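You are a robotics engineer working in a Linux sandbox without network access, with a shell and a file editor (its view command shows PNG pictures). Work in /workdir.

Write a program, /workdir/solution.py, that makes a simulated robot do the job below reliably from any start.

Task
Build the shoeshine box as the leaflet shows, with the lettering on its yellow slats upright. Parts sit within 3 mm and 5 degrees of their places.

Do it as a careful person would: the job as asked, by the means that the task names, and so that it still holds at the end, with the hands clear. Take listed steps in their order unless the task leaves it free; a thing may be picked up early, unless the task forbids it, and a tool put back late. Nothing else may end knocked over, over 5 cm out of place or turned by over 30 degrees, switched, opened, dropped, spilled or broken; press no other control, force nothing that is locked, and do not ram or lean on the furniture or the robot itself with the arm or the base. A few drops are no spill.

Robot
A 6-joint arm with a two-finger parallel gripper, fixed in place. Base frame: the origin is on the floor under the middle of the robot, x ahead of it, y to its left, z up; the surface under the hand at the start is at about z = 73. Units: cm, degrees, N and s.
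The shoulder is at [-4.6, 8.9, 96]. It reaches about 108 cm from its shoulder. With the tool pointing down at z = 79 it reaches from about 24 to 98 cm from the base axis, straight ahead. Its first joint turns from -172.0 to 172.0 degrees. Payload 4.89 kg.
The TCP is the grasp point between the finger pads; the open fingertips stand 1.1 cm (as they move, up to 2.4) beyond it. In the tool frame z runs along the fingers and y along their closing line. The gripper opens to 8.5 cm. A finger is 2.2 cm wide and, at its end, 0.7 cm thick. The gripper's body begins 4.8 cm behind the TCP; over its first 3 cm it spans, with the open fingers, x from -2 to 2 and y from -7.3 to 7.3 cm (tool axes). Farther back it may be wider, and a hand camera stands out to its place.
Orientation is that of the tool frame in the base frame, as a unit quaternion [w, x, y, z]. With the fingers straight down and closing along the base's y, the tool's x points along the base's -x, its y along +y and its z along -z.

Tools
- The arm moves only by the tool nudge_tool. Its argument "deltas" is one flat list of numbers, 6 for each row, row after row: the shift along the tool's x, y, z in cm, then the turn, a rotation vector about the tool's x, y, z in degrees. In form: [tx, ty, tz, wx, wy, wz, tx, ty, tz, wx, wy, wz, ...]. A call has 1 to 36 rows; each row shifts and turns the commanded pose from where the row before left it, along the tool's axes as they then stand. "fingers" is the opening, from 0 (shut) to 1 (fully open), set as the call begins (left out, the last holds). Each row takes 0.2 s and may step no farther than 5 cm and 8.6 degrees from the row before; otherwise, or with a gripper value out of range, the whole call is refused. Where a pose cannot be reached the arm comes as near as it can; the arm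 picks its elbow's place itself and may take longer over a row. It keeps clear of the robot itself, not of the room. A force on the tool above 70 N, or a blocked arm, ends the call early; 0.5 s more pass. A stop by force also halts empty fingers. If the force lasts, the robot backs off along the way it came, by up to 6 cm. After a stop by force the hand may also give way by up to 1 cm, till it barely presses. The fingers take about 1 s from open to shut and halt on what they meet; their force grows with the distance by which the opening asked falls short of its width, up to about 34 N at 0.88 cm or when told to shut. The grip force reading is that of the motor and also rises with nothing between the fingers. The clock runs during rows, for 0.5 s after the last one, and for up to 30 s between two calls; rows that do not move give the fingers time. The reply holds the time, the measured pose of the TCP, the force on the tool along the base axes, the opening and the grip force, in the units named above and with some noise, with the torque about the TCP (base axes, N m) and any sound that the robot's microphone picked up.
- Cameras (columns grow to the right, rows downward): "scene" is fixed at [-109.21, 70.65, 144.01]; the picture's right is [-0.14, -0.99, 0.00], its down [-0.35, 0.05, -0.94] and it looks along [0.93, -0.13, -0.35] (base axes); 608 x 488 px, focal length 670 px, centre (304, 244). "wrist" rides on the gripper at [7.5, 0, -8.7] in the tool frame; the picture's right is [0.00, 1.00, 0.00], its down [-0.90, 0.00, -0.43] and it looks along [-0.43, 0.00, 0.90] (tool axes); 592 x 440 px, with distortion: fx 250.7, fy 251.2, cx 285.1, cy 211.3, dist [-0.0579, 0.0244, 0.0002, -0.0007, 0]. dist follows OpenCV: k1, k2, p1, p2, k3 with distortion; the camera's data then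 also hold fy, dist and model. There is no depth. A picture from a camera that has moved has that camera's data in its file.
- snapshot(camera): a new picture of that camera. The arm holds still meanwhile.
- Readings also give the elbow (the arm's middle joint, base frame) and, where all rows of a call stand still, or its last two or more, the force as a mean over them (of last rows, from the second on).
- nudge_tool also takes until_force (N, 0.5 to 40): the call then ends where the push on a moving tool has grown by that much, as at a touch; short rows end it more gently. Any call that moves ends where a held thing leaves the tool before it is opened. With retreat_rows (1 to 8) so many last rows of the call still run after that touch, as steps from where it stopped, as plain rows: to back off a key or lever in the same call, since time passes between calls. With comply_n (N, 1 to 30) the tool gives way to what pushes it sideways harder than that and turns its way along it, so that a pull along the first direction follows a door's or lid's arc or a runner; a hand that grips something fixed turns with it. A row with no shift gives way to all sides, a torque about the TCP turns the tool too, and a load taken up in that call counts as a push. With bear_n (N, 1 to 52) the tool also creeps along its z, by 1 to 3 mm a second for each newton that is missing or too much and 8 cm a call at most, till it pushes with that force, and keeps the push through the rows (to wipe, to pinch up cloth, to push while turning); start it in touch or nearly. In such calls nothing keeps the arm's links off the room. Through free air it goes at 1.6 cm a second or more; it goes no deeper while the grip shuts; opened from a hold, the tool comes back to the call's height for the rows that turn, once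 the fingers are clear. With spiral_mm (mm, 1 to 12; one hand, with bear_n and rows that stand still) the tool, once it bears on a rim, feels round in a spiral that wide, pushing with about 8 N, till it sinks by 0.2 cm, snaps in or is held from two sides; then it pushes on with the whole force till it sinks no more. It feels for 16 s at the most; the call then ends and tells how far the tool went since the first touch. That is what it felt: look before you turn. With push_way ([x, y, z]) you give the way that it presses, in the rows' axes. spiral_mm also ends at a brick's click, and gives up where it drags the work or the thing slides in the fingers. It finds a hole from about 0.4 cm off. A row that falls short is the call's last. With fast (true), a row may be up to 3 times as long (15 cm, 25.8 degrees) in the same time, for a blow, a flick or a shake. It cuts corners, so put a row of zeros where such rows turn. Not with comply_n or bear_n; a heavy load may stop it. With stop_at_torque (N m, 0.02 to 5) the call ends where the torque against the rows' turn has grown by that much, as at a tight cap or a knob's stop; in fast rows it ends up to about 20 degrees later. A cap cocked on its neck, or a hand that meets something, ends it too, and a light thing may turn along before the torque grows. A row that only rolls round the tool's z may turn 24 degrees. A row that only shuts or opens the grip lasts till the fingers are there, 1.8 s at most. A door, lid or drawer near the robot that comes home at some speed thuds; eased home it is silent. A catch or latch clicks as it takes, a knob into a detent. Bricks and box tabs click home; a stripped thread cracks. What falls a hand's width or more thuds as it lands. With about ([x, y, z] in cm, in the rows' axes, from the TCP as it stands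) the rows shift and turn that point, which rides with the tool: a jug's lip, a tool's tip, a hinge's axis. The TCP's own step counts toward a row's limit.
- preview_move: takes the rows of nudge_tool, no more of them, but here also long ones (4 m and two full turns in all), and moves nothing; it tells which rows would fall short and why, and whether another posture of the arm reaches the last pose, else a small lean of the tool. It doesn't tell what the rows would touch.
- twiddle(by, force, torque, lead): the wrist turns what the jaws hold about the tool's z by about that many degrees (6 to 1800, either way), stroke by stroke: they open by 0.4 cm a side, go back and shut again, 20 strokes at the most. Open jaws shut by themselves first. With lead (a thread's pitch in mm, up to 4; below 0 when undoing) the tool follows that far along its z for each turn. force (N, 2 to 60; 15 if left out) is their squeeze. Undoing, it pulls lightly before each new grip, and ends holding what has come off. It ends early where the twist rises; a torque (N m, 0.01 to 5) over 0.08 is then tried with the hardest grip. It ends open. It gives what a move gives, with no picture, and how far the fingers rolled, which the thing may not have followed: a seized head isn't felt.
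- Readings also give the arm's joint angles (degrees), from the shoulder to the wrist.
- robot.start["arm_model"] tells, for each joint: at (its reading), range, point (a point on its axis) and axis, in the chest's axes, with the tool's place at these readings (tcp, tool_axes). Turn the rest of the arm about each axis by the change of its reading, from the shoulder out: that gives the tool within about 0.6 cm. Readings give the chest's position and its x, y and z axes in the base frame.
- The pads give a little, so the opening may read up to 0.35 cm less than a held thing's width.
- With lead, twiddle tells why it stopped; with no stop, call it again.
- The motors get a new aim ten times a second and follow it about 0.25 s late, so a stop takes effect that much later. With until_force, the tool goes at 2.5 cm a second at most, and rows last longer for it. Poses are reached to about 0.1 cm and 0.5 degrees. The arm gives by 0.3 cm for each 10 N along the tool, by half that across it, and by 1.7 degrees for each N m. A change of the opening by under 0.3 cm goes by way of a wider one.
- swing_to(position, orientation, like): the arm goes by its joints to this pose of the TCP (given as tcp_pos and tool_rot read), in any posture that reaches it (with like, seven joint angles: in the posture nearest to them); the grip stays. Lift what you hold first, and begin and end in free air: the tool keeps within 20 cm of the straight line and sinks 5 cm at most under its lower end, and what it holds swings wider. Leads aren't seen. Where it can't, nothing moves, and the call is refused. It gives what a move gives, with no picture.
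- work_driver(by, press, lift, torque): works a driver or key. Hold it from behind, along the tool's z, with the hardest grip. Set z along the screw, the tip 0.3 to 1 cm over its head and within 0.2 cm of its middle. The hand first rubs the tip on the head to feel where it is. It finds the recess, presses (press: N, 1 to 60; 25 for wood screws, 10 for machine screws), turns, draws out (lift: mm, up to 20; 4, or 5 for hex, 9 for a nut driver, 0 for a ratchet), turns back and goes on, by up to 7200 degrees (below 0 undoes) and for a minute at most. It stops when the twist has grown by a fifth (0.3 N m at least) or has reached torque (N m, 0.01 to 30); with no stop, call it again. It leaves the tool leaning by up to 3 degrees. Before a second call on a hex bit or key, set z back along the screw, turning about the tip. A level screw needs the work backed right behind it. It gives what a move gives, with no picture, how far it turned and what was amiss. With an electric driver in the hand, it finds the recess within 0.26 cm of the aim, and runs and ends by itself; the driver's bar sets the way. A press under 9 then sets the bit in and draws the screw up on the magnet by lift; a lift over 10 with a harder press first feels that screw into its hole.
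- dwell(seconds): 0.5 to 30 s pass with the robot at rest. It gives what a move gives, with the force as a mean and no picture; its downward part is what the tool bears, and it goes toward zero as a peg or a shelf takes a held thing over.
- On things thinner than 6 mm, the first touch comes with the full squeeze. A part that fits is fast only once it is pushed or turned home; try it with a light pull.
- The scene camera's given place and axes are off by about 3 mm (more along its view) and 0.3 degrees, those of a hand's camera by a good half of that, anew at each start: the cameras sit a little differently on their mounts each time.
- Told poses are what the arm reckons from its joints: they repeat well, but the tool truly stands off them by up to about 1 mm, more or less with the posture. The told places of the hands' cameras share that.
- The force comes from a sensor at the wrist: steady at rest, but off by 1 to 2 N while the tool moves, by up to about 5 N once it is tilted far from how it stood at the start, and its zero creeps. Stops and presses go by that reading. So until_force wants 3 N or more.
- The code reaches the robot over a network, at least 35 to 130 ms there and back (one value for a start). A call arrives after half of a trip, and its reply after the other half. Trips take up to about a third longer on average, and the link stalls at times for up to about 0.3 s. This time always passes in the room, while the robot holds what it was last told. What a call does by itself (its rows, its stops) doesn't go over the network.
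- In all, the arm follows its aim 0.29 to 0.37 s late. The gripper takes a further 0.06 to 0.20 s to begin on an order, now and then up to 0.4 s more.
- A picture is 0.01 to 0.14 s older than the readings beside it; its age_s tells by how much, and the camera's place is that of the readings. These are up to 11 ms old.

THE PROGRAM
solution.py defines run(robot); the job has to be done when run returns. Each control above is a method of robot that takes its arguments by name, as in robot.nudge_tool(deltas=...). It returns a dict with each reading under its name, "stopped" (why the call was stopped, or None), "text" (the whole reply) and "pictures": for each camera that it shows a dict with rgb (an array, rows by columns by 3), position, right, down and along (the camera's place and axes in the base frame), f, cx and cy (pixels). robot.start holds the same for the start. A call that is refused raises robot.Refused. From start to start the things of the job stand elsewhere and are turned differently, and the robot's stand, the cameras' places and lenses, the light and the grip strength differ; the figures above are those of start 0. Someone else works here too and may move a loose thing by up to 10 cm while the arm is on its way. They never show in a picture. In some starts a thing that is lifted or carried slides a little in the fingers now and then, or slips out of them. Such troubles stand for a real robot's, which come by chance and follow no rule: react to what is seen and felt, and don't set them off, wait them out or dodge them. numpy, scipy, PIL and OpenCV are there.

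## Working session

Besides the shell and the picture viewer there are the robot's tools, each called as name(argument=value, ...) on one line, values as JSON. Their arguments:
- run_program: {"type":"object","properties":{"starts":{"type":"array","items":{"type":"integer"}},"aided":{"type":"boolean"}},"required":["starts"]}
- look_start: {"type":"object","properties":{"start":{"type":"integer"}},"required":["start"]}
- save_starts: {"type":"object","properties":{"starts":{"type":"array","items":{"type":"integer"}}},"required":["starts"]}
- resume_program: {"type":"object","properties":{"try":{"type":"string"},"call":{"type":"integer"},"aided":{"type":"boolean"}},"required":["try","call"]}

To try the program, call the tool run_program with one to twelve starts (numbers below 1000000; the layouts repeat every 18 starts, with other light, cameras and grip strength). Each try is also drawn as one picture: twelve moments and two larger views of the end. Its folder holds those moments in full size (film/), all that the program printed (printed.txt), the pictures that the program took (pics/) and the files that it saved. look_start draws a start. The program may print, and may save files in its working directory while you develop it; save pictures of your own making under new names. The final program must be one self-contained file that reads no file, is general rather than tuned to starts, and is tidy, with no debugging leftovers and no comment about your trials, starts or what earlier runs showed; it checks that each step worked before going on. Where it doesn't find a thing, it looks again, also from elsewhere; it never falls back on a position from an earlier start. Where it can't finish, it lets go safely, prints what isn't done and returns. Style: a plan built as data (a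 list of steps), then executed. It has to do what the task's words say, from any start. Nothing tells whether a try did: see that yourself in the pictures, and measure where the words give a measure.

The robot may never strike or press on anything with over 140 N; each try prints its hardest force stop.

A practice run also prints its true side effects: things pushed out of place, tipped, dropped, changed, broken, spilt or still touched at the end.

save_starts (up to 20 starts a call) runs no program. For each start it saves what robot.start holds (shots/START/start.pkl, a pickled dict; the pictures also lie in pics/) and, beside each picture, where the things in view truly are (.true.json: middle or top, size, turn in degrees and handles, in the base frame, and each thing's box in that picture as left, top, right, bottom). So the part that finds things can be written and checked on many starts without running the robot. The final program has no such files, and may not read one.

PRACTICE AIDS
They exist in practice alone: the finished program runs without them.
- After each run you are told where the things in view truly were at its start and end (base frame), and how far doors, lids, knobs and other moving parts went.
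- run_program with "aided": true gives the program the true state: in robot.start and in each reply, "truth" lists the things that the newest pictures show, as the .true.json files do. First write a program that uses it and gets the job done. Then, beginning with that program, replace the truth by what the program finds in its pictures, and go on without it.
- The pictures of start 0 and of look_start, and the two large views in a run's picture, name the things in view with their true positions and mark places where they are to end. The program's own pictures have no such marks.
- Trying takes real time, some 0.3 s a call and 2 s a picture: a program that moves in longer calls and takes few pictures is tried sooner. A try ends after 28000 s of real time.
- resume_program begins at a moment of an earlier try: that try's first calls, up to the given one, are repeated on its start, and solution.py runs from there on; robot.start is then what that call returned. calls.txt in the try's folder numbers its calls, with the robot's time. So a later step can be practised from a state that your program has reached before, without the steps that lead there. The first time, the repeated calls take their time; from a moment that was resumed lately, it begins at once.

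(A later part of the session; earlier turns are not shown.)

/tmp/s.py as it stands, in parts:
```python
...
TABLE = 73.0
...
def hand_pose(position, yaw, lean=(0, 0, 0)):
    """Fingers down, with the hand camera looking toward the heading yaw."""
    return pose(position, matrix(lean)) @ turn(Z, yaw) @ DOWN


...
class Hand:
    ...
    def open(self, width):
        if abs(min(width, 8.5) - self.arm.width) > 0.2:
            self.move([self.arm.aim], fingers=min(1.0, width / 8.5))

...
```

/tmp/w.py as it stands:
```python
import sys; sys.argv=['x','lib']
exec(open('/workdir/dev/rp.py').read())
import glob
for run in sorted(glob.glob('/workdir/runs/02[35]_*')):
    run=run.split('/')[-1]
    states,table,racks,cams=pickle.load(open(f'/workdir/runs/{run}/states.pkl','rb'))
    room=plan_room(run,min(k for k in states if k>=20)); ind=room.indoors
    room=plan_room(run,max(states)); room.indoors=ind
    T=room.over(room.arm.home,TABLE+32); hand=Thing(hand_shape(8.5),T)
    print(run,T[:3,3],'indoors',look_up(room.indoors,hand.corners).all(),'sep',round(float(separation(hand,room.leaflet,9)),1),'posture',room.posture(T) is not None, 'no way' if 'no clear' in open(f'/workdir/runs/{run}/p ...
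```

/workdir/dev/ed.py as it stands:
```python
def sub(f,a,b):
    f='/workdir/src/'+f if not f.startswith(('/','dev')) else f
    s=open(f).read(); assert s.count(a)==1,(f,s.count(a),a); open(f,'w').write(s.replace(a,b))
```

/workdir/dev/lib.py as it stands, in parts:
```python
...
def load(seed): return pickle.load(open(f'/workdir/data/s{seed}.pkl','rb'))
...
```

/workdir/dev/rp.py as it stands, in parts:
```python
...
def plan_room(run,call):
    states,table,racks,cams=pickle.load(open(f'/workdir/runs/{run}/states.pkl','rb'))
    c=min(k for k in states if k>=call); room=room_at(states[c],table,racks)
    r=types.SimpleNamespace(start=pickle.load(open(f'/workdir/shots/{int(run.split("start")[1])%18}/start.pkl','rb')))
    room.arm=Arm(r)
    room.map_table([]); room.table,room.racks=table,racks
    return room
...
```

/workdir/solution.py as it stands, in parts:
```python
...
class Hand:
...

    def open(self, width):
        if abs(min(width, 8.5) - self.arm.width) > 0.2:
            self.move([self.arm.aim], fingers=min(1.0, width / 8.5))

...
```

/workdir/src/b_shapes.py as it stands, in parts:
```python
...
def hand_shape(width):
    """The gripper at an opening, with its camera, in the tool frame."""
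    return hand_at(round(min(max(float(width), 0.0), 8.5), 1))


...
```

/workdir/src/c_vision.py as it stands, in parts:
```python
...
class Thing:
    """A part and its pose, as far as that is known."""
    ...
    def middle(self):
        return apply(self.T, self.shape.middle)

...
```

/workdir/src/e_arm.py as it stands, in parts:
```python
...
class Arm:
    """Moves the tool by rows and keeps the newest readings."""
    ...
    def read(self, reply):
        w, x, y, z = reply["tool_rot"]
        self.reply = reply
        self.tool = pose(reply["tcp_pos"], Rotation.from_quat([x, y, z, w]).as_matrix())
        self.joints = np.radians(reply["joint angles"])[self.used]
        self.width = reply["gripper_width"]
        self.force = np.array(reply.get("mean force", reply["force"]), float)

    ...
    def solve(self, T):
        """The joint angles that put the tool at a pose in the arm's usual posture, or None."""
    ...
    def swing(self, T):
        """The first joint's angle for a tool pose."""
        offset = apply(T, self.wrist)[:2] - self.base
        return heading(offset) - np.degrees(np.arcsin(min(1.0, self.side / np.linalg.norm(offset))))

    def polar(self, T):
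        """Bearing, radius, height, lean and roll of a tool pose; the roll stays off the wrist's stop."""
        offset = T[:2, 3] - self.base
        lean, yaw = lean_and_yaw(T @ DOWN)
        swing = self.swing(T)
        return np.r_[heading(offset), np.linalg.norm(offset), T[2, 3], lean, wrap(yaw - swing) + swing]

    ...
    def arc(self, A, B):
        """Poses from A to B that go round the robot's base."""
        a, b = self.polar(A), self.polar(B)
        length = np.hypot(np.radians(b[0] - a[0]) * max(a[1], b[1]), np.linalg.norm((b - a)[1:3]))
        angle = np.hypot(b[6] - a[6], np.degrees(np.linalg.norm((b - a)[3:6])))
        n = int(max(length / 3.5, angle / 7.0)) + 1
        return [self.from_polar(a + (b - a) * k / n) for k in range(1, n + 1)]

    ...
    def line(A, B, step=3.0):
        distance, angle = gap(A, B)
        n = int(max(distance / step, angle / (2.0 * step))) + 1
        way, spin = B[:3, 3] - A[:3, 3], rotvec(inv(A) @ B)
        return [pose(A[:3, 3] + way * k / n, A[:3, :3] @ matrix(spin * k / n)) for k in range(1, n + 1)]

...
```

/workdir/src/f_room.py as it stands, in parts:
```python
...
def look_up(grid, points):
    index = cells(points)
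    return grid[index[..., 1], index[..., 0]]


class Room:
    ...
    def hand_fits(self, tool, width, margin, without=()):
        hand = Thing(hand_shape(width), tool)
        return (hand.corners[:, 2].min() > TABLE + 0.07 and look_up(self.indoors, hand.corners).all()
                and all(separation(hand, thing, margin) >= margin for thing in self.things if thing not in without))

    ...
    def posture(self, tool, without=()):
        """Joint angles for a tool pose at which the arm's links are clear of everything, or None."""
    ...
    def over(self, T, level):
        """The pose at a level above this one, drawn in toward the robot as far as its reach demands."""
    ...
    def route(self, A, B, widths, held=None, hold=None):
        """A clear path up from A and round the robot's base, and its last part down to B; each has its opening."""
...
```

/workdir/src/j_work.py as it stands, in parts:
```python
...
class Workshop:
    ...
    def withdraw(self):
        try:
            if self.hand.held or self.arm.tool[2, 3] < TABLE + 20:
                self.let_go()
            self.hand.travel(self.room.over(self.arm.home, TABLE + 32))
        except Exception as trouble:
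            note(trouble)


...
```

```bash
cd /workdir && cat src/c_vision.py
```

```text
# ---------------------------------------------------------------- pictures

# For each colour: the range of its hue (degrees), and the saturations at which it begins, is full, fades and ends.
COLOURS = {BLUE: (-125, -85, (0.10, 0.22, 8, 9)), RED: (15, 36, (0.22, 0.42, 8, 9)),
           YELLOW: (62, 78, (0.28, 0.48, 8, 9)), BROWN: (44, 54, (0.12, 0.28, 8, 9)),
           TAN: (52, 65, (0.09, 0.26, 0.7, 1.0)), PAPER: (46, 68, (0.02, 0.15, 0.28, 0.42)),
           DARK: (-180, 180, (-2, -1, 0.12, 0.24))}
EDGE = DARK  # where the colours are stacked for a search, edges take the place of grey


class Thing:
    """A part and its pose, as far as that is known."""

    def __init__(self, shape, T=None):
        self.shape, self.T, self.lost = shape, T, T is None
        self.moves = self.doubts = self.misses = 0

    @property
    def middle(self):
        return apply(self.T, self.shape.middle)

    @property
    def corners(self):
        return apply(self.T, self.shape.corners)

    def distance(self, points):
        return self.shape.distance(apply(inv(self.T), points))

    def motion(self, step):
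        """The move that shifts it and turns it about its middle, from six numbers."""
        return pose(self.middle + step[:3], matrix(step[3:])) @ pose(-self.middle)


class Camera:
    """What is learned about a camera: how it sits on its mount, how sure that is, and its colour cast."""

    def __init__(self, weight):
        self.mount, self.belief, self.balance = np.eye(4), (np.eye(4), weight), np.ones(3)


class View:
    """A picture freed from lens distortion, with its camera and the parts' colours in it."""
    MARGIN = 10

    def __init__(self, picture, device, tool, width, body=((), ())):
        self.device, self.tool, self.width = device, tool, width
        axes = np.transpose([picture["right"], picture["down"], picture["along"]])
        self.told = pose(picture["position"], Rotation.from_matrix(axes).as_matrix())
        f, cx, cy = picture["f"], picture["cx"] - 0.5, picture["cy"] - 0.5
        self.f, self.centre = f, np.array([cx, cy]) + self.MARGIN
        lens = np.array([[f, 0, cx], [0, picture.get("fy", f), cy], [0, 0, 1]])
        self.lens = np.array([[f, 0, self.centre[0]], [0, f, self.centre[1]], [0, 0, 1]])
        rgb = np.asarray(picture["rgb"], np.uint8)
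        self.size = np.array(rgb.shape[1::-1]) + 2 * self.MARGIN
        maps = cv2.initUndistortRectifyMap(lens, np.array(picture.get("dist", [0.0] * 5), float), None, self.lens,
                                           tuple(self.size), cv2.CV_32FC1)
        self.image = cv2.remap(rgb, *maps, cv2.INTER_CUBIC, borderMode=cv2.BORDER_REPLICATE).astype(np.float32)
        self.clear = cv2.remap(np.ones(rgb.shape[:2], np.uint8), *maps, cv2.INTER_NEAREST)
        self.clear &= 1 - cv2.dilate(self.robot_outline(body), np.ones((7, 7), np.uint8))
        self.clear = cv2.erode(self.clear, np.ones((5, 5), np.uint8), borderValue=0)
        self.paint()

    def paint(self):
        """Works out how well each pixel fits each colour, from 0 to 255."""
        red, green, blue = cv2.split(cv2.GaussianBlur(self.image * np.float32(self.device.balance), (0, 0), 0.6))
        level = (red + green + blue) / 3 + 8
        a, b = (red - green) / level, ((red + green) / 2 - blue) / level
        hue, saturation = np.degrees(np.arctan2(b, a)), np.hypot(a, b)
        slack = 3.0 + 150.0 / (1 + level * saturation) ** 1.3
        self.layers = [np.uint8(255 * np.exp(-0.5 * ((hue - np.clip(hue, low, high)) / slack) ** 2)
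                                * np.interp(saturation, steps, (0, 1, 1, 0)))
                       for low, high, steps in COLOURS.values()]

    def edges(self):
        """How near each pixel is to a clear edge, from 0 to 255."""
        smooth = np.log(cv2.GaussianBlur(self.image, (0, 0), 0.8).clip(0) + 15)
        slope = np.hypot(cv2.Sobel(smooth, -1, 1, 0), cv2.Sobel(smooth, -1, 0, 1)).max(2)
        clarity = np.uint8(np.interp(slope, (0.15, 0.6), (0, 255)))
        return cv2.blur(cv2.dilate(clarity, np.ones((2, 2))), (2, 2), anchor=(0, 0))

    @property
    def camera(self):
        return self.told @ self.device.mount

    def project(self, points):
        local = apply(inv(self.camera), points)
        return local[..., :2] / np.maximum(local[..., 2:], 0.5) * self.f + self.centre, local

    def rays(self, pixels):
        flat = (np.asarray(pixels, float) - self.centre) / self.f
        return np.c_[flat, np.ones(len(flat))] @ self.camera[:3, :3].T

    def at(self, layer, pixels):
        """A layer's values at the nearest pixels."""
        pixels = np.clip(np.rint(pixels), 0, self.size - 1).astype(int)
        return layer[pixels[..., 1], pixels[..., 0]]

    def tint(self, colours, pixels):
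        """How well each pixel (or row of pixels) fits the colour named for it, from 0 to 1."""
        result = np.zeros(pixels.shape[:-1])
        for colour in np.unique(colours):
            chosen = pixels[colours == colour]
            result[colours == colour] = sample(self.layers[colour], chosen.reshape(len(chosen), -1, 2)).reshape(
                chosen.shape[:-1]) / 255
        return result

    def shows(self, points):
        pixels, local = self.project(points)
        return (local[:, 2] > 2) & (self.at(self.clear, pixels) > 0)

    def outline(self, solids, T):
        mask = np.zeros(self.size[::-1], np.uint8)
        for corners in solids:
            pixels, local = self.project(apply(T, corners))
            if local[:, 2].min() > 0.5:
                cv2.fillConvexPoly(mask, cv2.convexHull(np.rint(pixels * 4).astype(np.int32)), 1, shift=2)
        return mask

    def clear_of(self, things):
        """The pixels that show the room, but none of the things."""
        clear = self.clear.copy()
        for thing in things:
            clear &= 1 - cv2.dilate(self.outline(thing.shape.solids, thing.T), np.ones((5, 5)))
        return clear

    def robot_outline(self, body):
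        """The fingers; for a camera that stands apart from them, the whole hand and the balls that fill the arm."""
        solids = hand_shape(self.width).solids
        if np.linalg.norm(self.told[:3, 3] - self.tool[:3, 3]) < 15:
            return self.outline(solids[:11], self.tool)
        mask = self.outline(solids, self.tool)
        for middle, radius in zip(*body):
            pixel, local = self.project(middle)
            cv2.circle(mask, np.rint(pixel).astype(int).tolist(), int(self.f * radius / max(local[2], 10)), 1, -1)
        return mask


def sample(layer, pixels):
    pixels = pixels.astype(np.float32)
    return cv2.remap(layer, pixels[..., 0], pixels[..., 1], cv2.INTER_LINEAR, borderMode=cv2.BORDER_REPLICATE)


def hidden(view, points, things):
    """Which of the points lie behind one of the things."""
    eye = view.camera[:3, 3]
    rays = points - eye
    rays *= 1 - 0.06 / np.linalg.norm(rays, axis=1, keepdims=True)
    result = np.zeros(len(points), bool)
    for thing in things:
        result |= thing.shape.hit(apply(inv(thing.T), eye), rays @ thing.T[:3, :3]) < 1
    return result


def visible_edges(view, thing, others):
    """The edge samples that a view shows, and for each whether it lies on an outline or on a crease."""
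    shape, T = thing.shape, thing.T
    facing = np.einsum("ijk,ik->ij", shape.edge_normals, unit(apply(inv(T), view.camera[:3, 3]) - shape.edge))
    points = apply(T, shape.edge + 0.02 * shape.edge_normals.sum(1))
    keep = np.flatnonzero((facing.max(1) > 0) & view.shows(points))
    if len(keep):
        keep = keep[~hidden(view, points[keep], [thing] + others)]
    return keep, facing[keep].min(1) <= 0


def visible_skin(view, thing, others, most=250):
    """The face samples that a view shows."""
    shape, T = thing.shape, thing.T
    skin, normal = shape.skin[:most], shape.skin_normal[:most]
    facing = (normal * unit(apply(inv(T), view.camera[:3, 3]) - skin)).sum(1)
    points = apply(T, skin + 0.02 * normal)
    keep = np.flatnonzero((facing > 0.15) & view.shows(points))
    return keep[~hidden(view, points[keep], [thing] + others)] if len(keep) else keep


# ---------------------------------------------------------------- fitting shapes to pictures

def match_edges(view, thing, seen, reach, pivot=0.0):
    """Looks across each visible edge for a step in the picture, up to reach pixels off.

    Gives how the edge's place depends on the thing's pose and on the camera's mount, the offsets and their weights.
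    """
    shape, T = thing.shape, thing.T
    keep, rim = seen
    points = apply(T, shape.edge[keep])
    pixels, local = view.project(points)
    along = view.project(points + 0.1 * shape.edge_way[keep] @ T[:3, :3].T)[0] - pixels
    length = np.linalg.norm(along, axis=1) * local[:, 2] / (0.1 * view.f)
    along = unit(along)
    across = along[:, ::-1] * [1, -1]
    outward = view.project(points + 0.1 * shape.edge_normals[keep].sum(1) @ T[:3, :3].T)[0] - pixels
    across *= np.where((across * outward).sum(1) < 0, -1, 1)[:, None]

    steps = np.arange(-np.ceil(reach) - 1.5, np.ceil(reach) + 1.6, 0.5)
    line = pixels[:, None] + steps[:, None] * across[:, None]
    profile = sum(sample(view.image, line + k * along[:, None]) for k in (-1, 0, 1)) / 3
    change = profile[:, 2:] - profile[:, :-2]
    grey = change.mean(2, keepdims=True)
    slope = np.sqrt(grey[..., 0] ** 2 + 3 * ((change - grey) ** 2).sum(2))
    slope *= (90 / (30 + profile.mean((1, 2))))[:, None] ** 0.7
    before, strength, after, steps = slope[:, 1:-3], slope[:, 2:-2], slope[:, 3:-1], steps[3:-3]
    tint = view.tint(shape.edge_colour[keep], line)
    inside, outside = np.maximum(tint[:, :-6], tint[:, 2:-4]), tint[:, 6:]
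    fitting = np.where(rim[:, None], inside * (1 - 0.6 * outside), 0.4 * np.maximum(inside, outside)) + 0.03
    worth = np.clip((strength - 3) / 15, 0, 1) * fitting * ((strength >= before) & (strength > after))
    best = np.arange(len(keep)), (worth * np.minimum(strength, 60) ** 0.3
                                  * np.exp(-0.5 * (steps / (0.7 * reach)) ** 2)).argmax(1)
    a, b, c = before[best], strength[best], after[best]
    offset = steps[best[1]] + 0.5 * np.clip(0.5 * (a - c) / (a - 2 * b + c - 1e-6), -0.5, 0.5)

    by_camera = np.c_[across, -(across * local[:, :2]).sum(1) / local[:, 2]] * view.f / local[:, 2:]
    by_world = by_camera @ view.camera[:3, :3].T
    rates = np.c_[by_world, np.cross(points - pivot, by_world), -by_camera, -np.cross(local, by_camera)]
    return rates, offset, worth[best] * np.minimum(1, 1.5 * length)


def certainty(shifts, turns, R=np.eye(3), lever=(0, 0, 0)):
    """The weight of a belief about a pose, from its doubt in cm and in degrees, along the axes R at a lever's end."""
    doubt = np.r_[np.broadcast_to(shifts, 3), np.radians(np.broadcast_to(turns, 3))]
    rates = np.block([[R.T, R.T @ np.cross(np.eye(3), lever).T], [np.zeros((3, 3)), R.T]])
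    return rates.T @ np.diag(doubt ** -2.0) @ rates


def fit(things, views, others, reaches, beliefs=None, cameras=(), rigid=False):
    """Moves the things, and the mounts of the named cameras, till the edges lie on those in the views.

    A belief is a pose and its certainty. Rigid things move as one with the first of them.
    """
    members = list(things[:1] if rigid else things) + list(cameras)
    beliefs = (beliefs or {}) | {camera: camera.belief for camera in cameras}
    seen, places = {}, {}
    for reach in reaches:
        prior = np.kron(np.eye(len(members)), certainty(1.5, 12.0))
        pull = np.zeros(len(prior))
        for member, (T, weight) in beliefs.items():
            if member in cameras:
                off = np.r_[(inv(member.mount) @ T)[:3, 3], rotvec(inv(member.mount) @ T)]
            else:
                off = np.r_[apply(T, member.shape.middle) - member.middle, rotvec(T @ inv(member.T))]
            own = slice(6 * members.index(member), 6 * members.index(member) + 6)
            prior[own, own] += weight
            pull[own] = weight @ off
        rows = []
        for thing in things:
            if thing not in places or np.abs(thing.corners - places[thing]).max() > 0.25:
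                around = [other for other in dict.fromkeys([*others, *things]) if other is not thing]
                seen[thing], places[thing] = [visible_edges(view, thing, around) for view in views], thing.corners
            leader = things[0] if rigid else thing
            for view, (keep, rim) in zip(views, seen[thing]):
                chosen = rim | (reach < 2.6)
                if chosen.sum() > 2:
                    rates, offset, weight = match_edges(view, thing, (keep[chosen], rim[chosen]), reach, leader.middle)
                    columns = np.concatenate([np.arange(6) + 6 * members.index(member)
                                              for member in (leader, view.device) if member in members])
                    rows.append((columns, rates[:, :len(columns)], offset, weight / max(1.0, weight.sum() / 60)))
        step = np.zeros(len(pull))
        for scale in (0.8, 0.5, 0.35, 0.3):
            normal, push = prior.copy(), pull.copy()
            for columns, rates, offset, weight in rows:
                weight = 3.0 / reach * weight / (1 + ((offset - rates @ step[columns]) / (scale * reach)) ** 2) ** 2
                normal[np.ix_(columns, columns)] += rates.T @ (rates * weight[:, None])
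                push[columns] += rates.T @ (weight * offset)
            step = np.linalg.solve(normal, push)
        for member, change in zip(members, step.reshape(-1, 6)):
            if member in cameras:
                member.mount = member.mount @ pose(change[:3], matrix(change[3:]))
            else:
                move = member.motion(change)
                for thing in things if rigid else [member]:
                    thing.T = move @ thing.T


def agreement(thing, views, others):
    """How well the views bear a pose out, from 0 to 1, and on how many outline samples that rests."""
    others = [other for other in others if other is not thing]
    edges, faces = [np.zeros(0)], [np.zeros(0)]
    for view in views:
        keep, rim = visible_edges(view, thing, others)
        if rim.sum() > 2:
            _, offset, weight = match_edges(view, thing, (keep[rim], rim[rim]), 1.5)
            edges.append(np.minimum(1, 3 * weight) * np.exp(-0.5 * (offset / 0.9) ** 2))
            keep = visible_skin(view, thing, others)
            if len(keep):
                faces.append(view.tint(thing.shape.skin_colour[keep],
                                       view.project(apply(thing.T, thing.shape.skin[keep]))[0]))
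    edges, faces = np.concatenate(edges), np.concatenate(faces)
    return edges.sum() / (len(edges) + 5) * min(1.0, (faces.sum() + 1) / (len(faces) + 2) / 0.6), len(edges)


# ---------------------------------------------------------------- finding shapes

class Cloud:
    """How much each spot above the table has each colour, taken over several views."""

    def __init__(self, views, low=LOW, high=HIGH, without=()):
        self.low = np.r_[low, TABLE - 1.0]
        self.count = ((np.r_[high, TABLE + 19.0] - self.low) / CELL).astype(int) + 1
        total = np.zeros((*self.count[::-1], 8), np.float32)
        for view in views:
            rows, columns = np.indices(view.size[::-1])
            steep = -unit(view.rays(np.c_[columns.ravel(), rows.ravel()]))[:, 2].reshape(rows.shape)
            weight = np.float32(view.clear_of(without) * np.clip(steep, 0, 1) ** 2)
            layers = np.dstack(view.layers[:EDGE] + [view.edges(), np.full_like(view.clear, 255)]) * weight[..., None]
            halves = [np.ascontiguousarray(half, np.uint8) for half in np.dsplit(layers, 2)]
            for k in range(self.count[2]):
                plane = np.c_[CELL * np.eye(4, 2), np.r_[self.low + k * CELL * Z, 1]]
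                warp = view.lens @ inv(view.camera)[:3] @ plane
                for i, half in enumerate(halves):
                    total[k, ..., 4 * i:4 * i + 4] += cv2.warpPerspective(
                        half, warp, tuple(self.count[:2]), flags=cv2.WARP_INVERSE_MAP | cv2.INTER_LINEAR)
        self.values = np.ascontiguousarray(np.moveaxis(total[..., :7] / (total[..., 7:] + 40), 3, 0))

    def spots(self, colour, height, least):
        """The places at a height that have a colour."""
        k = min(int(round((height - self.low[2]) / CELL)), self.count[2] - 1)
        j, i = np.nonzero(self.values[colour, k] > least)
        return self.low + CELL * np.c_[i, j, np.full(len(i), k)]

    def cells(self, points, colours):
        i, j, k = np.moveaxis(np.rint(points / CELL).astype(int), -1, 0)
        return ((colours * self.count[2] + k) * self.count[1] + j) * self.count[0] + i

    def smooth(self, points, colours):
        i, j, k = np.moveaxis((points - self.low) / CELL, -1, 0)
        stack = self.values.reshape(-1, *self.values.shape[2:])
        k = np.clip(k, 0, self.count[2] - 1) + colours * self.count[2]
        return ndimage.map_coordinates(stack, [k, j, i], order=1, prefilter=False)


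def template(shape, attitude):
    """Points of a shape and around it, with the colours that they should and should not have."""
    colour, R = shape.colours[0], attitude[:3, :3]
    rng = np.random.default_rng(0)
    upper = shape.edge_normals @ R[2]
    rim = rng.permutation(np.flatnonzero((upper.max(1) > 0.4) & (shape.edge_colour == colour)))[:60]
    side = shape.edge_normals[rim, upper[rim].argmin(1)]
    inside = shape.edge[rim] - 0.1 * side
    around = shape.edge[rim] + 0.08 * shape.radius ** 0.5 * 3 * side + 0.3 * R[2]
    skin = np.flatnonzero((shape.skin_normal @ R[2] > -0.5) & (shape.skin_colour == colour))[:50]
    rubber = np.flatnonzero((shape.skin_normal @ R[2] > 0.7) & (shape.skin_colour == DARK))[:30]
    around = around[shape.distance(around) > 0.3]
    groups = [(inside, colour, 0.4), (shape.skin[skin], colour, 0.4), (around, colour, -0.6),
              (shape.edge[rim], EDGE, 0.5), (around + 0.5 * R[2], EDGE, -0.3)]
    if len(rubber):
        core = shape.middle + 0.7 * (shape.skin[rubber] - shape.middle)
        groups = [(inside, colour, 1.0), (core, colour, -0.8), (around, colour, -0.5), (shape.edge[rim], EDGE, 0.5)]
    if shape is LEAFLET:
        sheet = shape.skin[(shape.skin[:, 2] < 8) & (shape.skin_normal[:, 1] < -0.5)][:80]
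        foot = block(np.linspace(-20, 20, 30), [0], [0])
        groups = [(foot, EDGE, 0.4), (sheet, PAPER, 0.9), (foot - 1.5 * Y, PAPER, -0.4), (foot - 1.5 * Y, EDGE, -0.3)]
        for x in both(21):
            side = np.linspace((x, 0, 0), (x, 7.4, 15.9), 16)
            groups += [(side, EDGE, 0.4), (side[:6] * (1.08, 1, 0), PAPER, -0.2)]
    return (np.vstack([g[0] for g in groups]), np.concatenate([np.full(len(g[0]), g[1]) for g in groups]),
            np.concatenate([np.full(len(g[0]), g[2] / len(g[0])) for g in groups]))


def search(cloud, shape, attitude, most):
    """The best places and turns for a shape that lies in a given way, with their scores."""
    points, colours, weights = template(shape, attitude)
    points = apply(attitude, points)
    sure = np.flatnonzero((weights > 0) & (colours == colours[0]))
    anchor = points[sure[np.linalg.norm(points[sure] - points[sure].mean(0), axis=1).argmin()]]
    spots = cloud.spots(colours[0], anchor[2], 0.25)
    if not len(spots):
        return []
    bases = cloud.cells(spots - cloud.low, 0)
    symmetric = any(abs((attitude @ flip @ inv(attitude))[2, 2] - 1) < 0.01 for flip in shape.flips[1:])
    yaws = np.arange(0, 180 if symmetric else 360, np.clip(35 / shape.radius, 2, 8))
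    values = cloud.values.ravel()
    scores = np.array([values.take(bases[:, None] + cloud.cells(apply(turn(Z, yaw), points - anchor), colours),
                                   mode="clip") @ np.float32(weights) for yaw in yaws])
    found = []
    for flat in np.argsort(-scores.ravel())[:6000]:
        i, j = divmod(flat, len(spots))
        T = pose([*spots[j, :2], anchor[2]]) @ turn(Z, yaws[i]) @ pose(-anchor) @ attitude
        if scores[i, j] < max(0.1, 0.4 * scores.max()) or len(found) == most:
            break
        middle = apply(T, shape.middle)
        if all(shape.distance([apply(inv(other), middle)])[0] > 0.8 for _, other in found):
            found.append((scores[i, j], T))
    return found


def polish(cloud, thing):
    """Lets a pose climb to where the cloud fits it best, tilting as well; gives the score."""
    points, colours, weights = template(thing.shape, thing.T)
    rng = np.random.default_rng(0)
    arms = np.maximum(np.ptp(thing.shape.corners, axis=0)[[1, 0, 0]], np.ptp(thing.shape.corners, axis=0)[[2, 2, 1]])
    spread = np.r_[0.4, 0.4, 0.4, 0.9 / arms]
    for shrink in 0.85 ** np.arange(12):
        steps = rng.normal(size=(50, 6)) * spread * shrink
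        turns = Rotation.from_rotvec(steps[:, 3:] @ thing.T[:3, :3].T)
        local = (points - thing.shape.middle) @ thing.T[:3, :3].T
        trials = np.einsum("nij,pj->npi", turns.as_matrix(), local) + (thing.middle + steps[:, :3])[:, None]
        scores = cloud.smooth(trials, colours) @ weights
        best = np.argsort(-scores)[:8]
        thing.T = thing.motion(np.r_[steps[best, :3].mean(0), turns[best].as_rotvec().mean(0)]) @ thing.T
    return scores[best].mean()
```

```bash
cd /workdir && cat src/d_scene.py
```

```text
# ---------------------------------------------------------------- the scene

def lying(height, axis=X, degrees=0):
    return shift(z=TABLE + height) @ turn(axis, degrees)


# How many there are of each shape, and the ways that it usually lies.
STOCK = {
    PANEL: (2, [lying(1.6)]),
    FLOOR: (1, [lying(0.8)]),
    DIVIDER: (3, [lying(0.5)]),
    TOP: (1, [lying(1.0), lying(2.1)]),
    NOTCHED: (2, [lying(2.0), lying(0.6, X, 90), lying(1.8, X, 50)]),
    SLAT: (2, [lying(2.0), lying(0.6, X, 90), lying(1.8, X, 50)]),
    SOLE: (1, [lying(1.0), lying(1.6), lying(1.15, X, 24), lying(1.15, X, -24)]),
    HEEL: (1, [lying(1.0), lying(1.6), lying(1.1, X, 26), lying(1.1, X, -26)]),
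}


def tumbled(shape, levels):
    """The many ways that a shape may lie after a fall, on things as high as the levels."""
    long = shape.half[0] > 10
    slopes = either(0, 12, 26, 42, 60) if long else either(0, 22, 45, 68, 90)
    rolls, ways = np.arange(0, 360, 30 if long else 22.5), []
    for T in (turn(Y, slope) @ turn(X, roll) for slope in slopes for roll in rolls):
        if all((T @ flip)[2] @ other[2] < (0.98 if long else 0.95) for other in ways for flip in shape.flips):
            ways.append(T)
    return [raised(T, TABLE + level - apply(T, shape.corners)[:, 2].min()) for T in ways for level in levels]


# Moves that leave a shape's outline nearly the same.
REVERSALS = {PANEL: turn(Z, 180), NOTCHED: turn(X, 180), SOLE: turn(Z, 180), HEEL: turn(Z, 180)}
ROCKING = [turn(axis, degrees) for axis in (X, Y) for degrees in both(10)]
SLIPS = {DIVIDER: [shift(y=y) for y in both(1.5)], SOLE: ROCKING, HEEL: ROCKING}


def overlap(thing, other):
    """How deep two things reach into each other, where they do."""
    if np.linalg.norm(thing.middle - other.middle) > thing.shape.radius + other.shape.radius:
        return 0.0
    return max(np.mean(b.distance(apply(a.T, a.shape.skin[:200])) < 0.15) for a, b in ((thing, other), (other, thing)))


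def lettering(thing, views, others):
    """Above zero if a slat's lettering stands upright in its frame, below if it is upside down."""
    ink = cv2.GaussianBlur(np.float32([[c == "#" for c in row] for row in LETTERING]), (0, 0), 1.0, sigmaY=0.3)
    ink -= ink.mean(1, keepdims=True)
    ink = ink - ink[::-1, ::-1]
    x, z = np.meshgrid(np.linspace(-6, 6, ink.shape[1]), np.linspace(1.05, -1.05, ink.shape[0]))
    total = 0.0
    for view in views:
        toward = unit(apply(inv(thing.T), view.camera[:3, 3]))[1]
        side = np.sign(toward)
        points = apply(thing.T, np.c_[-side * x.ravel(), np.full(x.size, 0.42 * side), z.ravel()])
        free = view.shows(points) & ~hidden(view, points, [other for other in others if other is not thing])
        if abs(toward) > 0.2 and free.mean() > 0.3:
            free = free.reshape(x.shape)
            shade = sample(view.image, view.project(points)[0].reshape(*x.shape, 2))[..., 0]
            shade = (shade - (shade * free).sum(1, keepdims=True) / (free.sum(1, keepdims=True) + 1e-6)) * free
            total -= (unit(shade.ravel()) @ unit(ink.ravel())) * abs(toward)
    return total


def settle(thing, views, others, reaches=(5, 3.5, 2.5, 1.5)):
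    """Fits a rough pose and those that look like it, and keeps the best; gives how well the views bear it out."""
    shape, quality = thing.shape, -1.0
    for twist in [np.eye(4)] + ([REVERSALS[shape]] if shape in REVERSALS else []) + SLIPS.get(shape, []):
        trial = Thing(shape, thing.T @ twist)
        fit([trial], views, others, reaches)
        value = agreement(trial, views, others)[0]
        if value + 0.025 * (trial.T - thing.T)[2, 2] > quality:
            quality, thing.T = value, trial.T
        if quality < 0.15:
            break
    if shape is SLAT and lettering(thing, views, others) < -0.15 * thing.T[2, 2]:
        thing.T = thing.T @ turn(X, 180)
    return quality


def check_way_round(thing, views, others):
    """Reverses a pose if the views clearly show the thing the other way round."""
    if thing.shape is SLAT and lettering(thing, views, others) < -0.2:
        thing.T = thing.T @ turn(X, 180)
    elif thing.shape in REVERSALS:
        twin = Thing(thing.shape, thing.T @ REVERSALS[thing.shape])
        others = [other for other in others if other is not thing]
        fit([twin], views, others, (6, 4, 2.5, 1.5), {twin: (twin.T, certainty(0.15, 1.2))})
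        if agreement(twin, views, others)[0] > agreement(thing, views, others)[0] + 0.08:
            thing.T = twin.T


def cameras_of(views):
    return list(dict.fromkeys(view.device for view in views))


def best_fit(thing, views, others, starts, weight, favour=0.03):
    """Fits from several poses and keeps the best, the first one in case of doubt; gives its agreement."""
    others, cameras, results = [other for other in others if other is not thing], cameras_of(views), []
    for T in starts:
        trial = Thing(thing.shape, T)
        for camera in cameras:
            camera.mount = camera.belief[0]
        fit([trial], views, others, (7, 4.5, 2.5, 1.5), {trial: (T, weight)}, cameras)
        values, counts = np.transpose([agreement(trial, [view], others) for view in views])
        counts = np.minimum(counts, 30)
        results.append((values @ counts / max(counts.sum(), 20), trial.T, [camera.mount for camera in cameras]))
    quality, thing.T, mounts = max(results, key=lambda entry: entry[0] + favour * (entry is results[0]))
    for camera, mount in zip(cameras, mounts):
        camera.mount = mount
    return quality


def best_views(views, point, most):
    """The views that show a point from nearest by."""
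    point = np.array([point])
    views = [view for view in views if view.shows(point + [[3, 0, 0], [-3, 0, 0], [0, 3, 0], [0, -3, 0]]).any()]
    return sorted(views, key=lambda view: np.linalg.norm(view.camera[:3, 3] - point))[:most]


def find(shape, count, attitudes, cloud, views, others, least=0.3):
    """Up to count things of a shape that the views show, besides the others."""
    rough = [(score, T) for attitude in attitudes for score, T in search(cloud, shape, attitude, count + 4)
             if all(overlap(Thing(shape, T), other) < 0.5 for other in others)]
    trials = []
    for score, T in sorted(rough, key=lambda entry: -entry[0])[:3 * count + 6 + len(attitudes) // 3]:
        thing = Thing(shape, T)
        trials += [(score, Thing(shape, T)), (polish(cloud, thing), thing)]
    found, tried = [], []
    for _, thing in sorted(trials, key=lambda entry: -entry[0]):
        sure = [other for quality, other in found if quality > 0.7]
        if len(sure) >= count or len(tried) == 30 + 6 * count:
            break
        if (any(overlap(thing, other) > 0.3 for other in sure + others)
                or sum(np.linalg.norm(thing.middle - middle) < 3 for middle in tried) > 15):
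            continue
        tried.append(thing.middle)
        witnesses = best_views(views, thing.middle, 7)
        quality = settle(thing, witnesses, others + sure) * min(1.0, (len(witnesses) + 1) / 4)
        quality *= min(1.0, agreement(thing, witnesses, others + sure)[1] / (0.3 * len(shape.edge)))
        if thing.corners[:, 2].min() > TABLE - 1.0:
            found.append((quality, thing))
    result = []
    for quality, thing in sorted(found, key=lambda entry: -entry[0]):
        if quality > least and len(result) < count and all(overlap(thing, other) < 0.3 for other in others + result):
            result.append(thing)
    return result


def find_leaflet(cloud, parts):
    """The leaflet, which faces the parts and stands clear of them. The edges of its sheet tell just where."""
    middles, side = np.array([part.middle for part in parts]), np.linspace((21, 0, 0.5), (21, 7.4, 15.9), 24)
    rim = np.vstack([side, side * (-1, 1, 1), block(np.linspace(-20, 20, 24), [0], [0])])
    beyond = rim + 1.5 * np.repeat([X, -X, -Y], 24, 0)
    poses = [T @ turn(Z, yaw) @ shift(x, y) for _, T in search(cloud, LEAFLET, lying(0.0), 12)
             if apply(inv(T), middles)[:, 1].mean() < -5
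             for yaw, x, y in block(either(0, 1), np.arange(-12, 12.1, 0.5), either(0, 0.4))]
    scores = [np.mean(cloud.smooth(apply(T, rim), EDGE) - cloud.smooth(apply(T, beyond), EDGE)) for T in poses]
    leaflets = (Thing(LEAFLET, poses[i]) for i in np.argsort(scores)[::-1] if scores[i] > 0.25)
    return next((leaflet for leaflet in leaflets if leaflet.distance(middles).min() > 0), Thing(LEAFLET))


def find_racks(views, things):
    """Spots at which something low and brown stands on the table, besides the things."""
    return Cloud(views, without=things).spots(BROWN, TABLE + 1.0, 0.42)


def white_balance(device, views):
    """Sets a camera's colour cast so that the table is grey."""
    grid = block(range(-10, 90, 2), range(-10, 100, 2), [TABLE])
    grid = grid[np.abs(np.hypot(grid[:, 0], grid[:, 1]) - 65) < 20]
    colours = np.vstack([view.at(cv2.blur(view.image, (5, 5)), view.project(grid[view.shows(grid)])[0])
                         for view in views])
    colours = colours[(colours.mean(1) > 25) & (colours.mean(1) < 200)]
    colours, grey = colours / colours.mean(1, keepdims=True), np.ones(3)
    for radius in (0.2, 0.12, 0.07, 0.05, 0.05):
        near = colours[np.linalg.norm(colours - grey, axis=1) < radius]
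        grey = np.median(near, 0) if len(near) > 20 else grey
    device.balance = 1 / grey
    for view in views:
        view.paint()
```

```bash
cd /workdir && sed -i 's/if k>=20/if k>=45/' /tmp/w.py && python3 /tmp/w.py 2>&1 | tail -30
```

```text
023_start100 [ -4.64  57.38 105.  ] indoors True sep 9.0 posture True 
023_start101 [ 56.24  21.99 107.37] indoors True sep 9.0 posture True 
023_start102 [ 13.18  56.37 105.  ] indoors True sep 9.0 posture True 
023_start103 [ 39.3   46.04 107.24] indoors True sep 9.0 posture True 
023_start104 [ 13.38  44.12 105.  ] indoors True sep 9.0 posture True 
023_start105 [ 52.25  17.16 105.  ] indoors True sep 9.0 posture True 
023_start94 [ 32.35  37.9  106.14] indoors True sep 9.0 posture True 
023_start95 [ 55.36   8.72 105.  ] indoors True sep 9.0 posture True 
023_start96 [ 51.19  30.11 105.  ] indoors True sep 9.0 posture True 
023_start97 [ 38.49  24.07 105.  ] indoors True sep 9.0 posture True 
023_start98 [ 36.99  40.52 107.21] indoors True sep 9.0 posture True 
023_start99 [ 14.52  49.7  105.  ] indoors True sep 9.0 posture True 
025_start106 [ 33.51  42.1  105.  ] indoors True sep 9.0 posture True no way
025_start107 [ 21.67  55.26 105.  ] indoors True sep 9.0 posture True 
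025_start108 [ 27.79  46.81 105.  ] indoors True sep 9.0 posture True 
025_start109 [ 31.44  48.45 105.  ] indoors True sep 9.0 posture True 
025_start110 [ 16.67  51.35 107.63] indoors True sep 9.0 posture True 
025_start111 [ 54.03  14.9  106.45] indoors True sep 9.0 posture True 
025_start112 [ 32.35  37.9  106.14] indoors True sep 9.0 posture True 
025_start113 [ 55.36   8.72 105.  ] indoors True sep 9.0 posture True 
025_start114 [ 51.19  30.11 105.  ] indoors True sep 9.0 posture True 
025_start115 [ 38.49  24.07 105.  ] indoors True sep 9.0 posture True 
025_start116 [ 36.99  40.52 107.21] indoors True sep 9.0 posture True 
025_start117 [ 14.52  49.7  105.  ] indoors True sep 9.0 posture True 
```

```bash
cd /workdir && cat > /tmp/w2.py <<'E'
import sys; sys.argv=['x','lib']
exec(open('/workdir/dev/rp.py').read())
run='025_start106'
states,table,racks,cams=pickle.load(open(f'/workdir/runs/{run}/states.pkl','rb'))
room=plan_room(run,min(k for k in states if k>=45)); ind=room.indoors
room=plan_room(run,max(states)); room.indoors=ind
shots=pickle.load(open(f'/workdir/runs/{run}/shots.pkl','rb'))
print(type(shots[-1]), [type(x) for x in shots[-1]] if not isinstance(shots[-1],dict) else shots[-1].keys())
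A=[x for x in shots[-1] if isinstance(x,np.ndarray) and x.shape==(4,4)][0]
print(A, room.arm.polar(A), room.arm.swing(A))
B=room.over(room.arm.home,TABLE+32); arm=room.arm
print(arm.polar(B))
for level in (105,111):
    a,b=room.over(A,level),room.over(B,level)
    for T in arm.line(A,a)+arm.arc(a,b):
        hand=Thing(hand_shape(8.5),T); j=arm.solve(T)
        print(T[:3,3].round(1), look_up(room.indoors,hand.corners).all(), room.hand_fits(T,8.5,2.2), room.posture(T) is not None, None if j is None else np.degrees(j).round(0))
E
python3 /tmp/w2.py 2>&1 | tail -70
```

```text
<class 'dict'> dict_keys(['call', 'camera', 'told', 'f', 'centre', 'tool', 'width', 'jpg', 'clear', 'mount', 'balance', 'things'])
Traceback (most recent call last):
  File "/tmp/w2.py", line 9, in <module>
    A=[x for x in shots[-1] if isinstance(x,np.ndarray) and x.shape==(4,4)][0]
      ~~~~~~~~~~~~~~~~~~~~~~~~~~~~~~~~~~~~~~~~~~~~~~~~~~~~~~~~~~~~~~~~~~~~~^^^
IndexError: list index out of range
```

```bash
cd /workdir && sed -i "s/^A=\[x.*/A=shots[-1]['tool']/" /tmp/w2.py && python3 /tmp/w2.py 2>&1 | tail -70
```

```text
<class 'dict'> dict_keys(['call', 'camera', 'told', 'f', 'centre', 'tool', 'width', 'jpg', 'clear', 'mount', 'balance', 'things'])
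[[ 0.981 -0.195 -0.001 57.22 ]
 [-0.195 -0.981  0.006 39.56 ]
 [-0.003 -0.006 -1.    98.04 ]
 [ 0.     0.     0.     1.   ]] [ 37.686  64.711  98.04    0.006   0.001  -0.    168.75 ] 25.60070128569587
[ 56.847  50.286 105.      0.002  -0.      0.     -0.046]
[ 57.2  39.6 100.4] True True True [  26.   22.   85.  106.   90. -143.]
[ 57.2  39.6 102.7] True True True [  26.   21.   82.  103.   90. -143.]
[ 57.2  39.6 105. ] True True True [  26.   20.   80.  100.   90. -143.]
[ 56.2  39.9 105. ] True True True [  26.   19.   81.  100.   90. -136.]
[ 55.2  40.2 105. ] True True True [  27.   18.   82.  101.   90. -128.]
[ 54.3  40.5 105. ] True True True [  28.   18.   83.  101.   90. -121.]
[ 53.3  40.7 105. ] True True True [  28.   17.   84.  101.   90. -114.]
[ 52.3  41.  105. ] True True True [  29.   16.   85.  101.   90. -106.]
[ 51.3  41.2 105. ] True True True [ 30.  15.  86. 102.  90. -99.]
[ 50.3  41.4 105. ] True True True [ 30.  15.  87. 102.  90. -91.]
[ 49.4  41.6 105. ] True True True [ 31.  14.  88. 102.  90. -84.]
[ 48.4  41.8 105. ] True True True [ 31.  13.  89. 102.  90. -77.]
[ 47.4  41.9 105. ] True True True [ 32.  12.  90. 102.  90. -69.]
[ 46.5  42.1 105. ] True True True [ 33.  11.  91. 103.  90. -62.]
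[ 45.5  42.2 105. ] True True True [ 33.  11.  92. 103.  90. -54.]
[ 44.5  42.3 105. ] True True True [ 34.  10.  93. 103.  90. -47.]
[ 43.6  42.4 105. ] True True True [ 35.   9.  94. 103.  90. -40.]
[ 42.7  42.4 105. ] True True True [ 35.   8.  95. 103.  90. -32.]
[ 41.7  42.5 105. ] True True True [ 36.   8.  96. 103.  90. -25.]
[ 40.8  42.5 105. ] True True True [ 37.   7.  96. 103.  90. -17.]
[ 39.8  42.5 105. ] True True True [ 37.   6.  97. 103.  90. -10.]
[ 38.9  42.5 105. ] True True True [ 38.   5.  98. 104.  90.  -3.]
[ 38.   42.5 105. ] True True True [ 38.   4.  99. 104.  90.   5.]
[ 37.1  42.4 105. ] True True True [ 39.   4. 100. 104.  90.  12.]
[ 36.2  42.4 105. ] True True True [ 40.   3. 101. 104.  90.  19.]
[ 35.3  42.3 105. ] True True True [ 40.   2. 102. 104.  90.  27.]
[ 34.4  42.2 105. ] True True True [ 41.   1. 102. 104.  90.  34.]
[ 33.5  42.1 105. ] True True True [ 41.   0. 103. 104.  90.  41.]
[ 57.2  39.6 100.6] True True True [  26.   21.   84.  106.   90. -143.]
[ 57.2  39.6 103.2] True True True [  26.   21.   82.  102.   90. -143.]
[ 57.2  39.6 105.8] True True True [  26.   20.   79.   99.   90. -143.]
[ 57.2  39.6 108.4] True True True [  26.   19.   76.   95.   90. -143.]
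[ 57.2  39.6 111. ] True True True [  26.   19.   72.   91.   90. -143.]
[ 56.2  39.9 111. ] True True True [  26.   18.   73.   92.   90. -136.]
[ 55.2  40.2 111. ] True True True [  27.   18.   74.   92.   90. -128.]
[ 54.3  40.5 111. ] True True True [  28.   17.   75.   92.   90. -121.]
[ 53.3  40.7 111. ] True True True [  28.   16.   76.   93.   90. -114.]
[ 52.3  41.  111. ] True True True [  29.   15.   78.   93.   90. -106.]
[ 51.3  41.2 111. ] True True True [ 30.  14.  79.  93.  90. -99.]
[ 50.3  41.4 111. ] True True True [ 30.  14.  80.  93.  90. -91.]
[ 49.4  41.6 111. ] True True True [ 31.  13.  81.  93.  90. -84.]
[ 48.4  41.8 111. ] True True True [ 31.  12.  82.  94.  90. -77.]
[ 47.4  41.9 111. ] True True True [ 32.  11.  83.  94.  90. -69.]
[ 46.5  42.1 111. ] True True True [ 33.  10.  84.  94.  90. -62.]
[ 45.5  42.2 111. ] True True True [ 33.  10.  84.  94.  90. -54.]
[ 44.5  42.3 111. ] True True True [ 34.   9.  85.  94.  90. -47.]
[ 43.6  42.4 111. ] True True True [ 35.   8.  86.  94.  90. -40.]
[ 42.7  42.4 111. ] True True True [ 35.   7.  87.  94.  90. -32.]
[ 41.7  42.5 111. ] True True True [ 36.   6.  88.  95.  90. -25.]
[ 40.8  42.5 111. ] True True True [ 37.   6.  89.  95.  90. -17.]
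[ 39.8  42.5 111. ] True True True [ 37.   5.  90.  95.  90. -10.]
[ 38.9  42.5 111. ] True True True [38.  4. 91. 95. 90. -3.]
[ 38.   42.5 111. ] True True True [38.  3. 92. 95. 90.  5.]
[ 37.1  42.4 111. ] True True True [39.  2. 92. 95. 90. 12.]
[ 36.2  42.4 111. ] True True True [40.  2. 93. 95. 90. 19.]
[ 35.3  42.3 111. ] True True True [40.  1. 94. 95. 90. 27.]
[ 34.4  42.2 111. ] True True True [41. -0. 95. 95. 90. 34.]
[ 33.5  42.1 111. ] True True True [41. -1. 96. 95. 90. 41.]
```

```bash
cd /workdir && cat > /tmp/w3.py <<'E'
import sys; sys.argv=['x','lib']
exec(open('/workdir/dev/rp.py').read())
run='025_start106'
states,table,racks,cams=pickle.load(open(f'/workdir/runs/{run}/states.pkl','rb'))
print(sorted(states)[:8])
for k in sorted(states)[:8]:
    try: room=plan_room(run,k); break
    except ValueError: pass
print(k); ind=room.indoors
room=plan_room(run,max(states)); room.indoors=ind
shots=pickle.load(open(f'/workdir/runs/{run}/shots.pkl','rb'))
A=shots[-1]['tool']
B=room.over(room.arm.home,TABLE+32); arm=room.arm
try: print(len(room.route(A,B,(8.49,8.5))[0]))
except Trouble as t: print(t)
print([(t.shape.name,t.middle.round(1)) for t in room.things][-3:])
E
python3 /tmp/w3.py; head -3 runs/025_start106/moves.txt; python3 - <<'E'
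import pickle,json
s=pickle.load(open('/workdir/shots/16/start.pkl','rb')); print(s['tcp_pos'],s['tool_rot'],s['joint angles'])
print(json.load(open('/workdir/runs/025_start106/pics/'+sorted(__import__('os').listdir('/workdir/runs/025_start106/pics'))[0])))
E
```

```text
[2, 4, 6, 8, 10, 12, 14, 16]
16
1 6.9 31 {} [56.22, 13.44, 103.97] [0.77, -0.25, -0.12] [0.02, 0.11, -0.01] 8.53 
3 10.2 12 {} [45.87, 33.47, 103.96] [-0.33, 0.25, -0.52] [0.08, 0.05, 0.01] 8.53 
5 13.3 12 {} [28.07, 47.19, 103.97] [-0.46, 0.06, -0.41] [0.04, -0.01, 0.0] 8.53 
[33.5, 42.1, 101.08] [0.0, 0.0, 1.0, 0.001] [41.3, 2.0, 0.0, 107.6, 109.7, 89.9, 41.4]
{'position': [-133.88, 80.97, 123.45], 'right': [-0.1782, -0.984, 0.0], 'down': [-0.2318, 0.042, -0.9719], 'along': [0.9563, -0.1732, -0.2356], 'f': 670.4, 'cx': 304.0, 'cy': 244.0, 'age_s': 0.037}Traceback (most recent call last):
  File "/tmp/w3.py", line 9, in <module>
    print(k); ind=room.indoors
                  ^^^^
NameError: name 'room' is not defined. Did you mean: 'Room'?
```

```bash
cd /workdir && sed -i 's/for k in sorted(states)\[:8\]:/for k in sorted(states):/' /tmp/w3.py && python3 /tmp/w3.py; grep -n "survey" runs/025_start106/log.txt | cut -c1-100; tail -5 runs/025_start106/log.txt | cut -c1-200
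```

```text
[2, 4, 6, 8, 10, 12, 14, 16]
23
29
[('sole tread', array([38.8, 45.4, 89.6])), ('heel tread', array([50.3, 38.7, 89.9])), ('leaflet', array([70. , 64. , 86.2]))]
1:[23] survey 14 [(array([-0.05,  0.05, -0.2 ]), array([-0.05, -0.14,  0.05])), (array([-0.  , -0.01
[500]   sits heel tread True [(0.7, 51), (0.5, 32), (0.83, 82), (0.65, 137), (0.64, 94)] [ 0.04 -0.03  0.05] [-0.6  1.   0.5]
[500]   sits sole tread True [(0.8, 69), (0.72, 163), (0.67, 62), (0.55, 21), (0.71, 78)] [ 0.06 -0.09 -0.02] [-0.3  0.3 -0.1]
[500] NOTE there is no clear way
[500] NOTE The shoeshine box is built.
[500] cpu 54 pictures 150
```

save_starts(starts=[106])

```text
shots/106: start.pkl, pics/000_scene.true.json, pics/000_wrist.true.json
```

```bash
cd /workdir && cat >> /tmp/w3.py <<'E'
r=types.SimpleNamespace(start=pickle.load(open('/workdir/shots/106/start.pkl','rb')))
room.arm=arm=Arm(r); B=room.over(arm.home,TABLE+32); print(B, arm.polar(B))
try: print(len(room.route(A,B,(8.49,8.5))[0]))
except Trouble as t: print(t)
import copy
rng=np.random.default_rng(0); bad=0
for i in range(30):
    A2=hand_pose(A[:3,3]+rng.normal(size=3)*0.05, 168.75+rng.normal()*0.3)
    try: room.route(A2,B,(8.49,8.5))
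    except Trouble as t: bad+=1
print(bad); print(np.degrees(arm.limits))
s=states[max(states)]
print(type(s), len(s))
E
python3 /tmp/w3.py; sed -n 60,200p dev/debug.py | grep -n "states" 
```

```text
[2, 4, 6, 8, 10, 12, 14, 16]
23
29
[('sole tread', array([38.8, 45.4, 89.6])), ('heel tread', array([50.3, 38.7, 89.9])), ('leaflet', array([70. , 64. , 86.2]))]
[[ -1.      0.001   0.     -7.49 ]
 [  0.001   1.      0.001  53.18 ]
 [  0.      0.001  -1.    105.   ]
 [  0.      0.      0.      1.   ]] [104.234  54.864 105.      0.001  -0.      0.     -0.086]
there is no clear way
30
[[-170.  170.]
 [ -95.  112.]
 [   2.  164.]
 [ -66.  273.]
 [-170.  170.]
 [-175.  175.]]
<class 'dict'> 7
31:    _state.setdefault("states", {})[_state["calls"]] = _dump()
76:    pickle.dump((_state["states"], room.table, room.racks, {k: (c.mount, c.balance) for k, c in _state["shop"].eyes.cameras.items()}), open("states.pkl", "wb"))
```

```bash
cd /workdir && python3 - <<'E'
exec(open('dev/ed.py').read())
sub('j_work.py','self.room.over(self.arm.home, TABLE + 32)','self.room.over(self.arm.aim, TABLE + 32)')
E
cat src/*.py > solution.py && python3 - <<'E'
import ast,re,collections
s=open('/workdir/solution.py').read(); t=ast.parse(s)
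print('lines',s.count('\n'),'long',[i+1 for i,l in enumerate(s.split('\n')) if len(l)>120],'trailing',[i+1 for i,l in enumerate(s.split('\n')) if l!=l.rstrip()])
words=collections.Counter(re.findall(r'[A-Za-z_]\w*',s))
for n in ast.walk(t):
    if isinstance(n,(ast.FunctionDef,ast.ClassDef)) and words[n.name]<2: print('unused def',n.name)
    if isinstance(n,ast.Name) and isinstance(n.ctx,ast.Store) and words[n.id]<2: print('unused name',n.id,n.lineno)
    if isinstance(n,ast.Attribute) and isinstance(n.ctx,ast.Store) and words[n.attr]<2: print('unused attr',n.attr,n.lineno)
    if isinstance(n,ast.FunctionDef):
        loads={m.id for m in ast.walk(n) if isinstance(m,ast.Name) and isinstance(m.ctx,ast.Load)}
        stores={m.id for m in ast.walk(n) if isinstance(m,ast.Name) and isinstance(m.ctx,ast.Store)}
        args={a.arg for a in n.args.args}
        for v in (stores|args)-loads-{'_','self'}: print('unused local',n.name,v)
top=collections.Counter(n.name for n in t.body if isinstance(n,(ast.FunctionDef,ast.ClassDef)))
print([k for k,v in top.items() if v>1])
print(re.findall(r'(?i)open\(|pickle|truth|aided|debug|trial[s]? \d|start \d|imwrite|time\.sleep',s))
E
grep -n "#" solution.py | grep -v '"' | grep -v -- "-----" | cut -c1-170; python3 -c "import importlib.util,time; t=time.time(); s=importlib.util.spec_from_file_location('solution','/workdir/solution.py'); m=importlib.util.module_from_spec(s); import sys; sys.modules['solution']=m; s.loader.exec_module(m); print('import ok',round(time.time()-t,1))"; cp -r src old/src_026
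```

```text
lines 2315 long [] trailing []
[]
['open(', 'open(', 'open(', 'open(', 'open(', 'open(']
15:LOW, HIGH, CELL = np.array([-30.0, -15.0]), np.array([110.0, 110.0]), 0.5  # the mapped area and its grain
307:# For each colour: the range of its hue (degrees), and the saturations at which it begins, is full, fades and ends.
312:EDGE = DARK  # where the colours are stacked for a search, edges take the place of grey
711:# How many there are of each shape, and the ways that it usually lies.
735:# Moves that leave a shape's outline nearly the same.
1070:WIDE = 2.0  # a part that is pinched over more than this does not line up with the pads by itself
1339:# A flat slat is leaned on an edge of the floor board and pushed upright against it. An edge's y points outward.
1349:# A flat divider is laid with its ears on the notched slats; it swings down about these lines and hangs upright.
1354:OFFSETS = [(0, 0), (0, 0), (0.17, 0), (-0.17, 0), (0, 0.17), (0, -0.17)]  # where a seat is felt for
1355:PLAIN, FAIR, ANY = 7.0, 11.0, 100.0  # how awkward a grip may be
1356:SLANT, TIPPING_SLANT = 52.0, 76.0  # how far the fingers may point from straight down, also to tip a part over
1780:# Where the hand camera looks at the whole table from: bearing, radius and roll against the bearing.
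1786:NEARBY = 23.0  # how far round a point the views of it are searched
1788:# The parts that are told from the drawings on the leaflet even before that is found.
1791:# The agreement with a picture that a part has at least when it is where it is thought to be.
import ok 0.4
```

```bash
cd /workdir && sed -i 's/\.open(/.open_to(/g; s/def open(/def open_to(/' src/*.py && grep -n "open_to\|open(" src/*.py dev/debug.py | cut -c1-160 && cat src/*.py > solution.py && awk 'length>120' solution.py | wc -l && rm -rf old/src_026 && cp -r src old/src_026 && md5sum solution.py
```

```text
src/h_hand.py:35:    def open_to(self, width):
src/h_hand.py:47:            self.open_to(opening)
src/h_hand.py:86:            self.open_to(grip.opening)
src/h_hand.py:97:        self.open_to(self.arm.width + spread)
src/i_eyes.py:53:                        hand.open_to(8.5)
src/j_work.py:29:        hand.open_to(grip.opening)
dev/debug.py:6:_log, _moves = open("log.txt", "w"), open("moves.txt", "w")
dev/debug.py:133:    pickle.dump(_state["shots"], open("shots.pkl", "wb"))
dev/debug.py:135:    pickle.dump((_state["states"], room.table, room.racks, {k: (c.mount, c.balance) for k, c in _state["shop"].eyes.cameras.items()}), open("st
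0
2f779c77fc71daa08ba5fe93770f260b  solution.py
```

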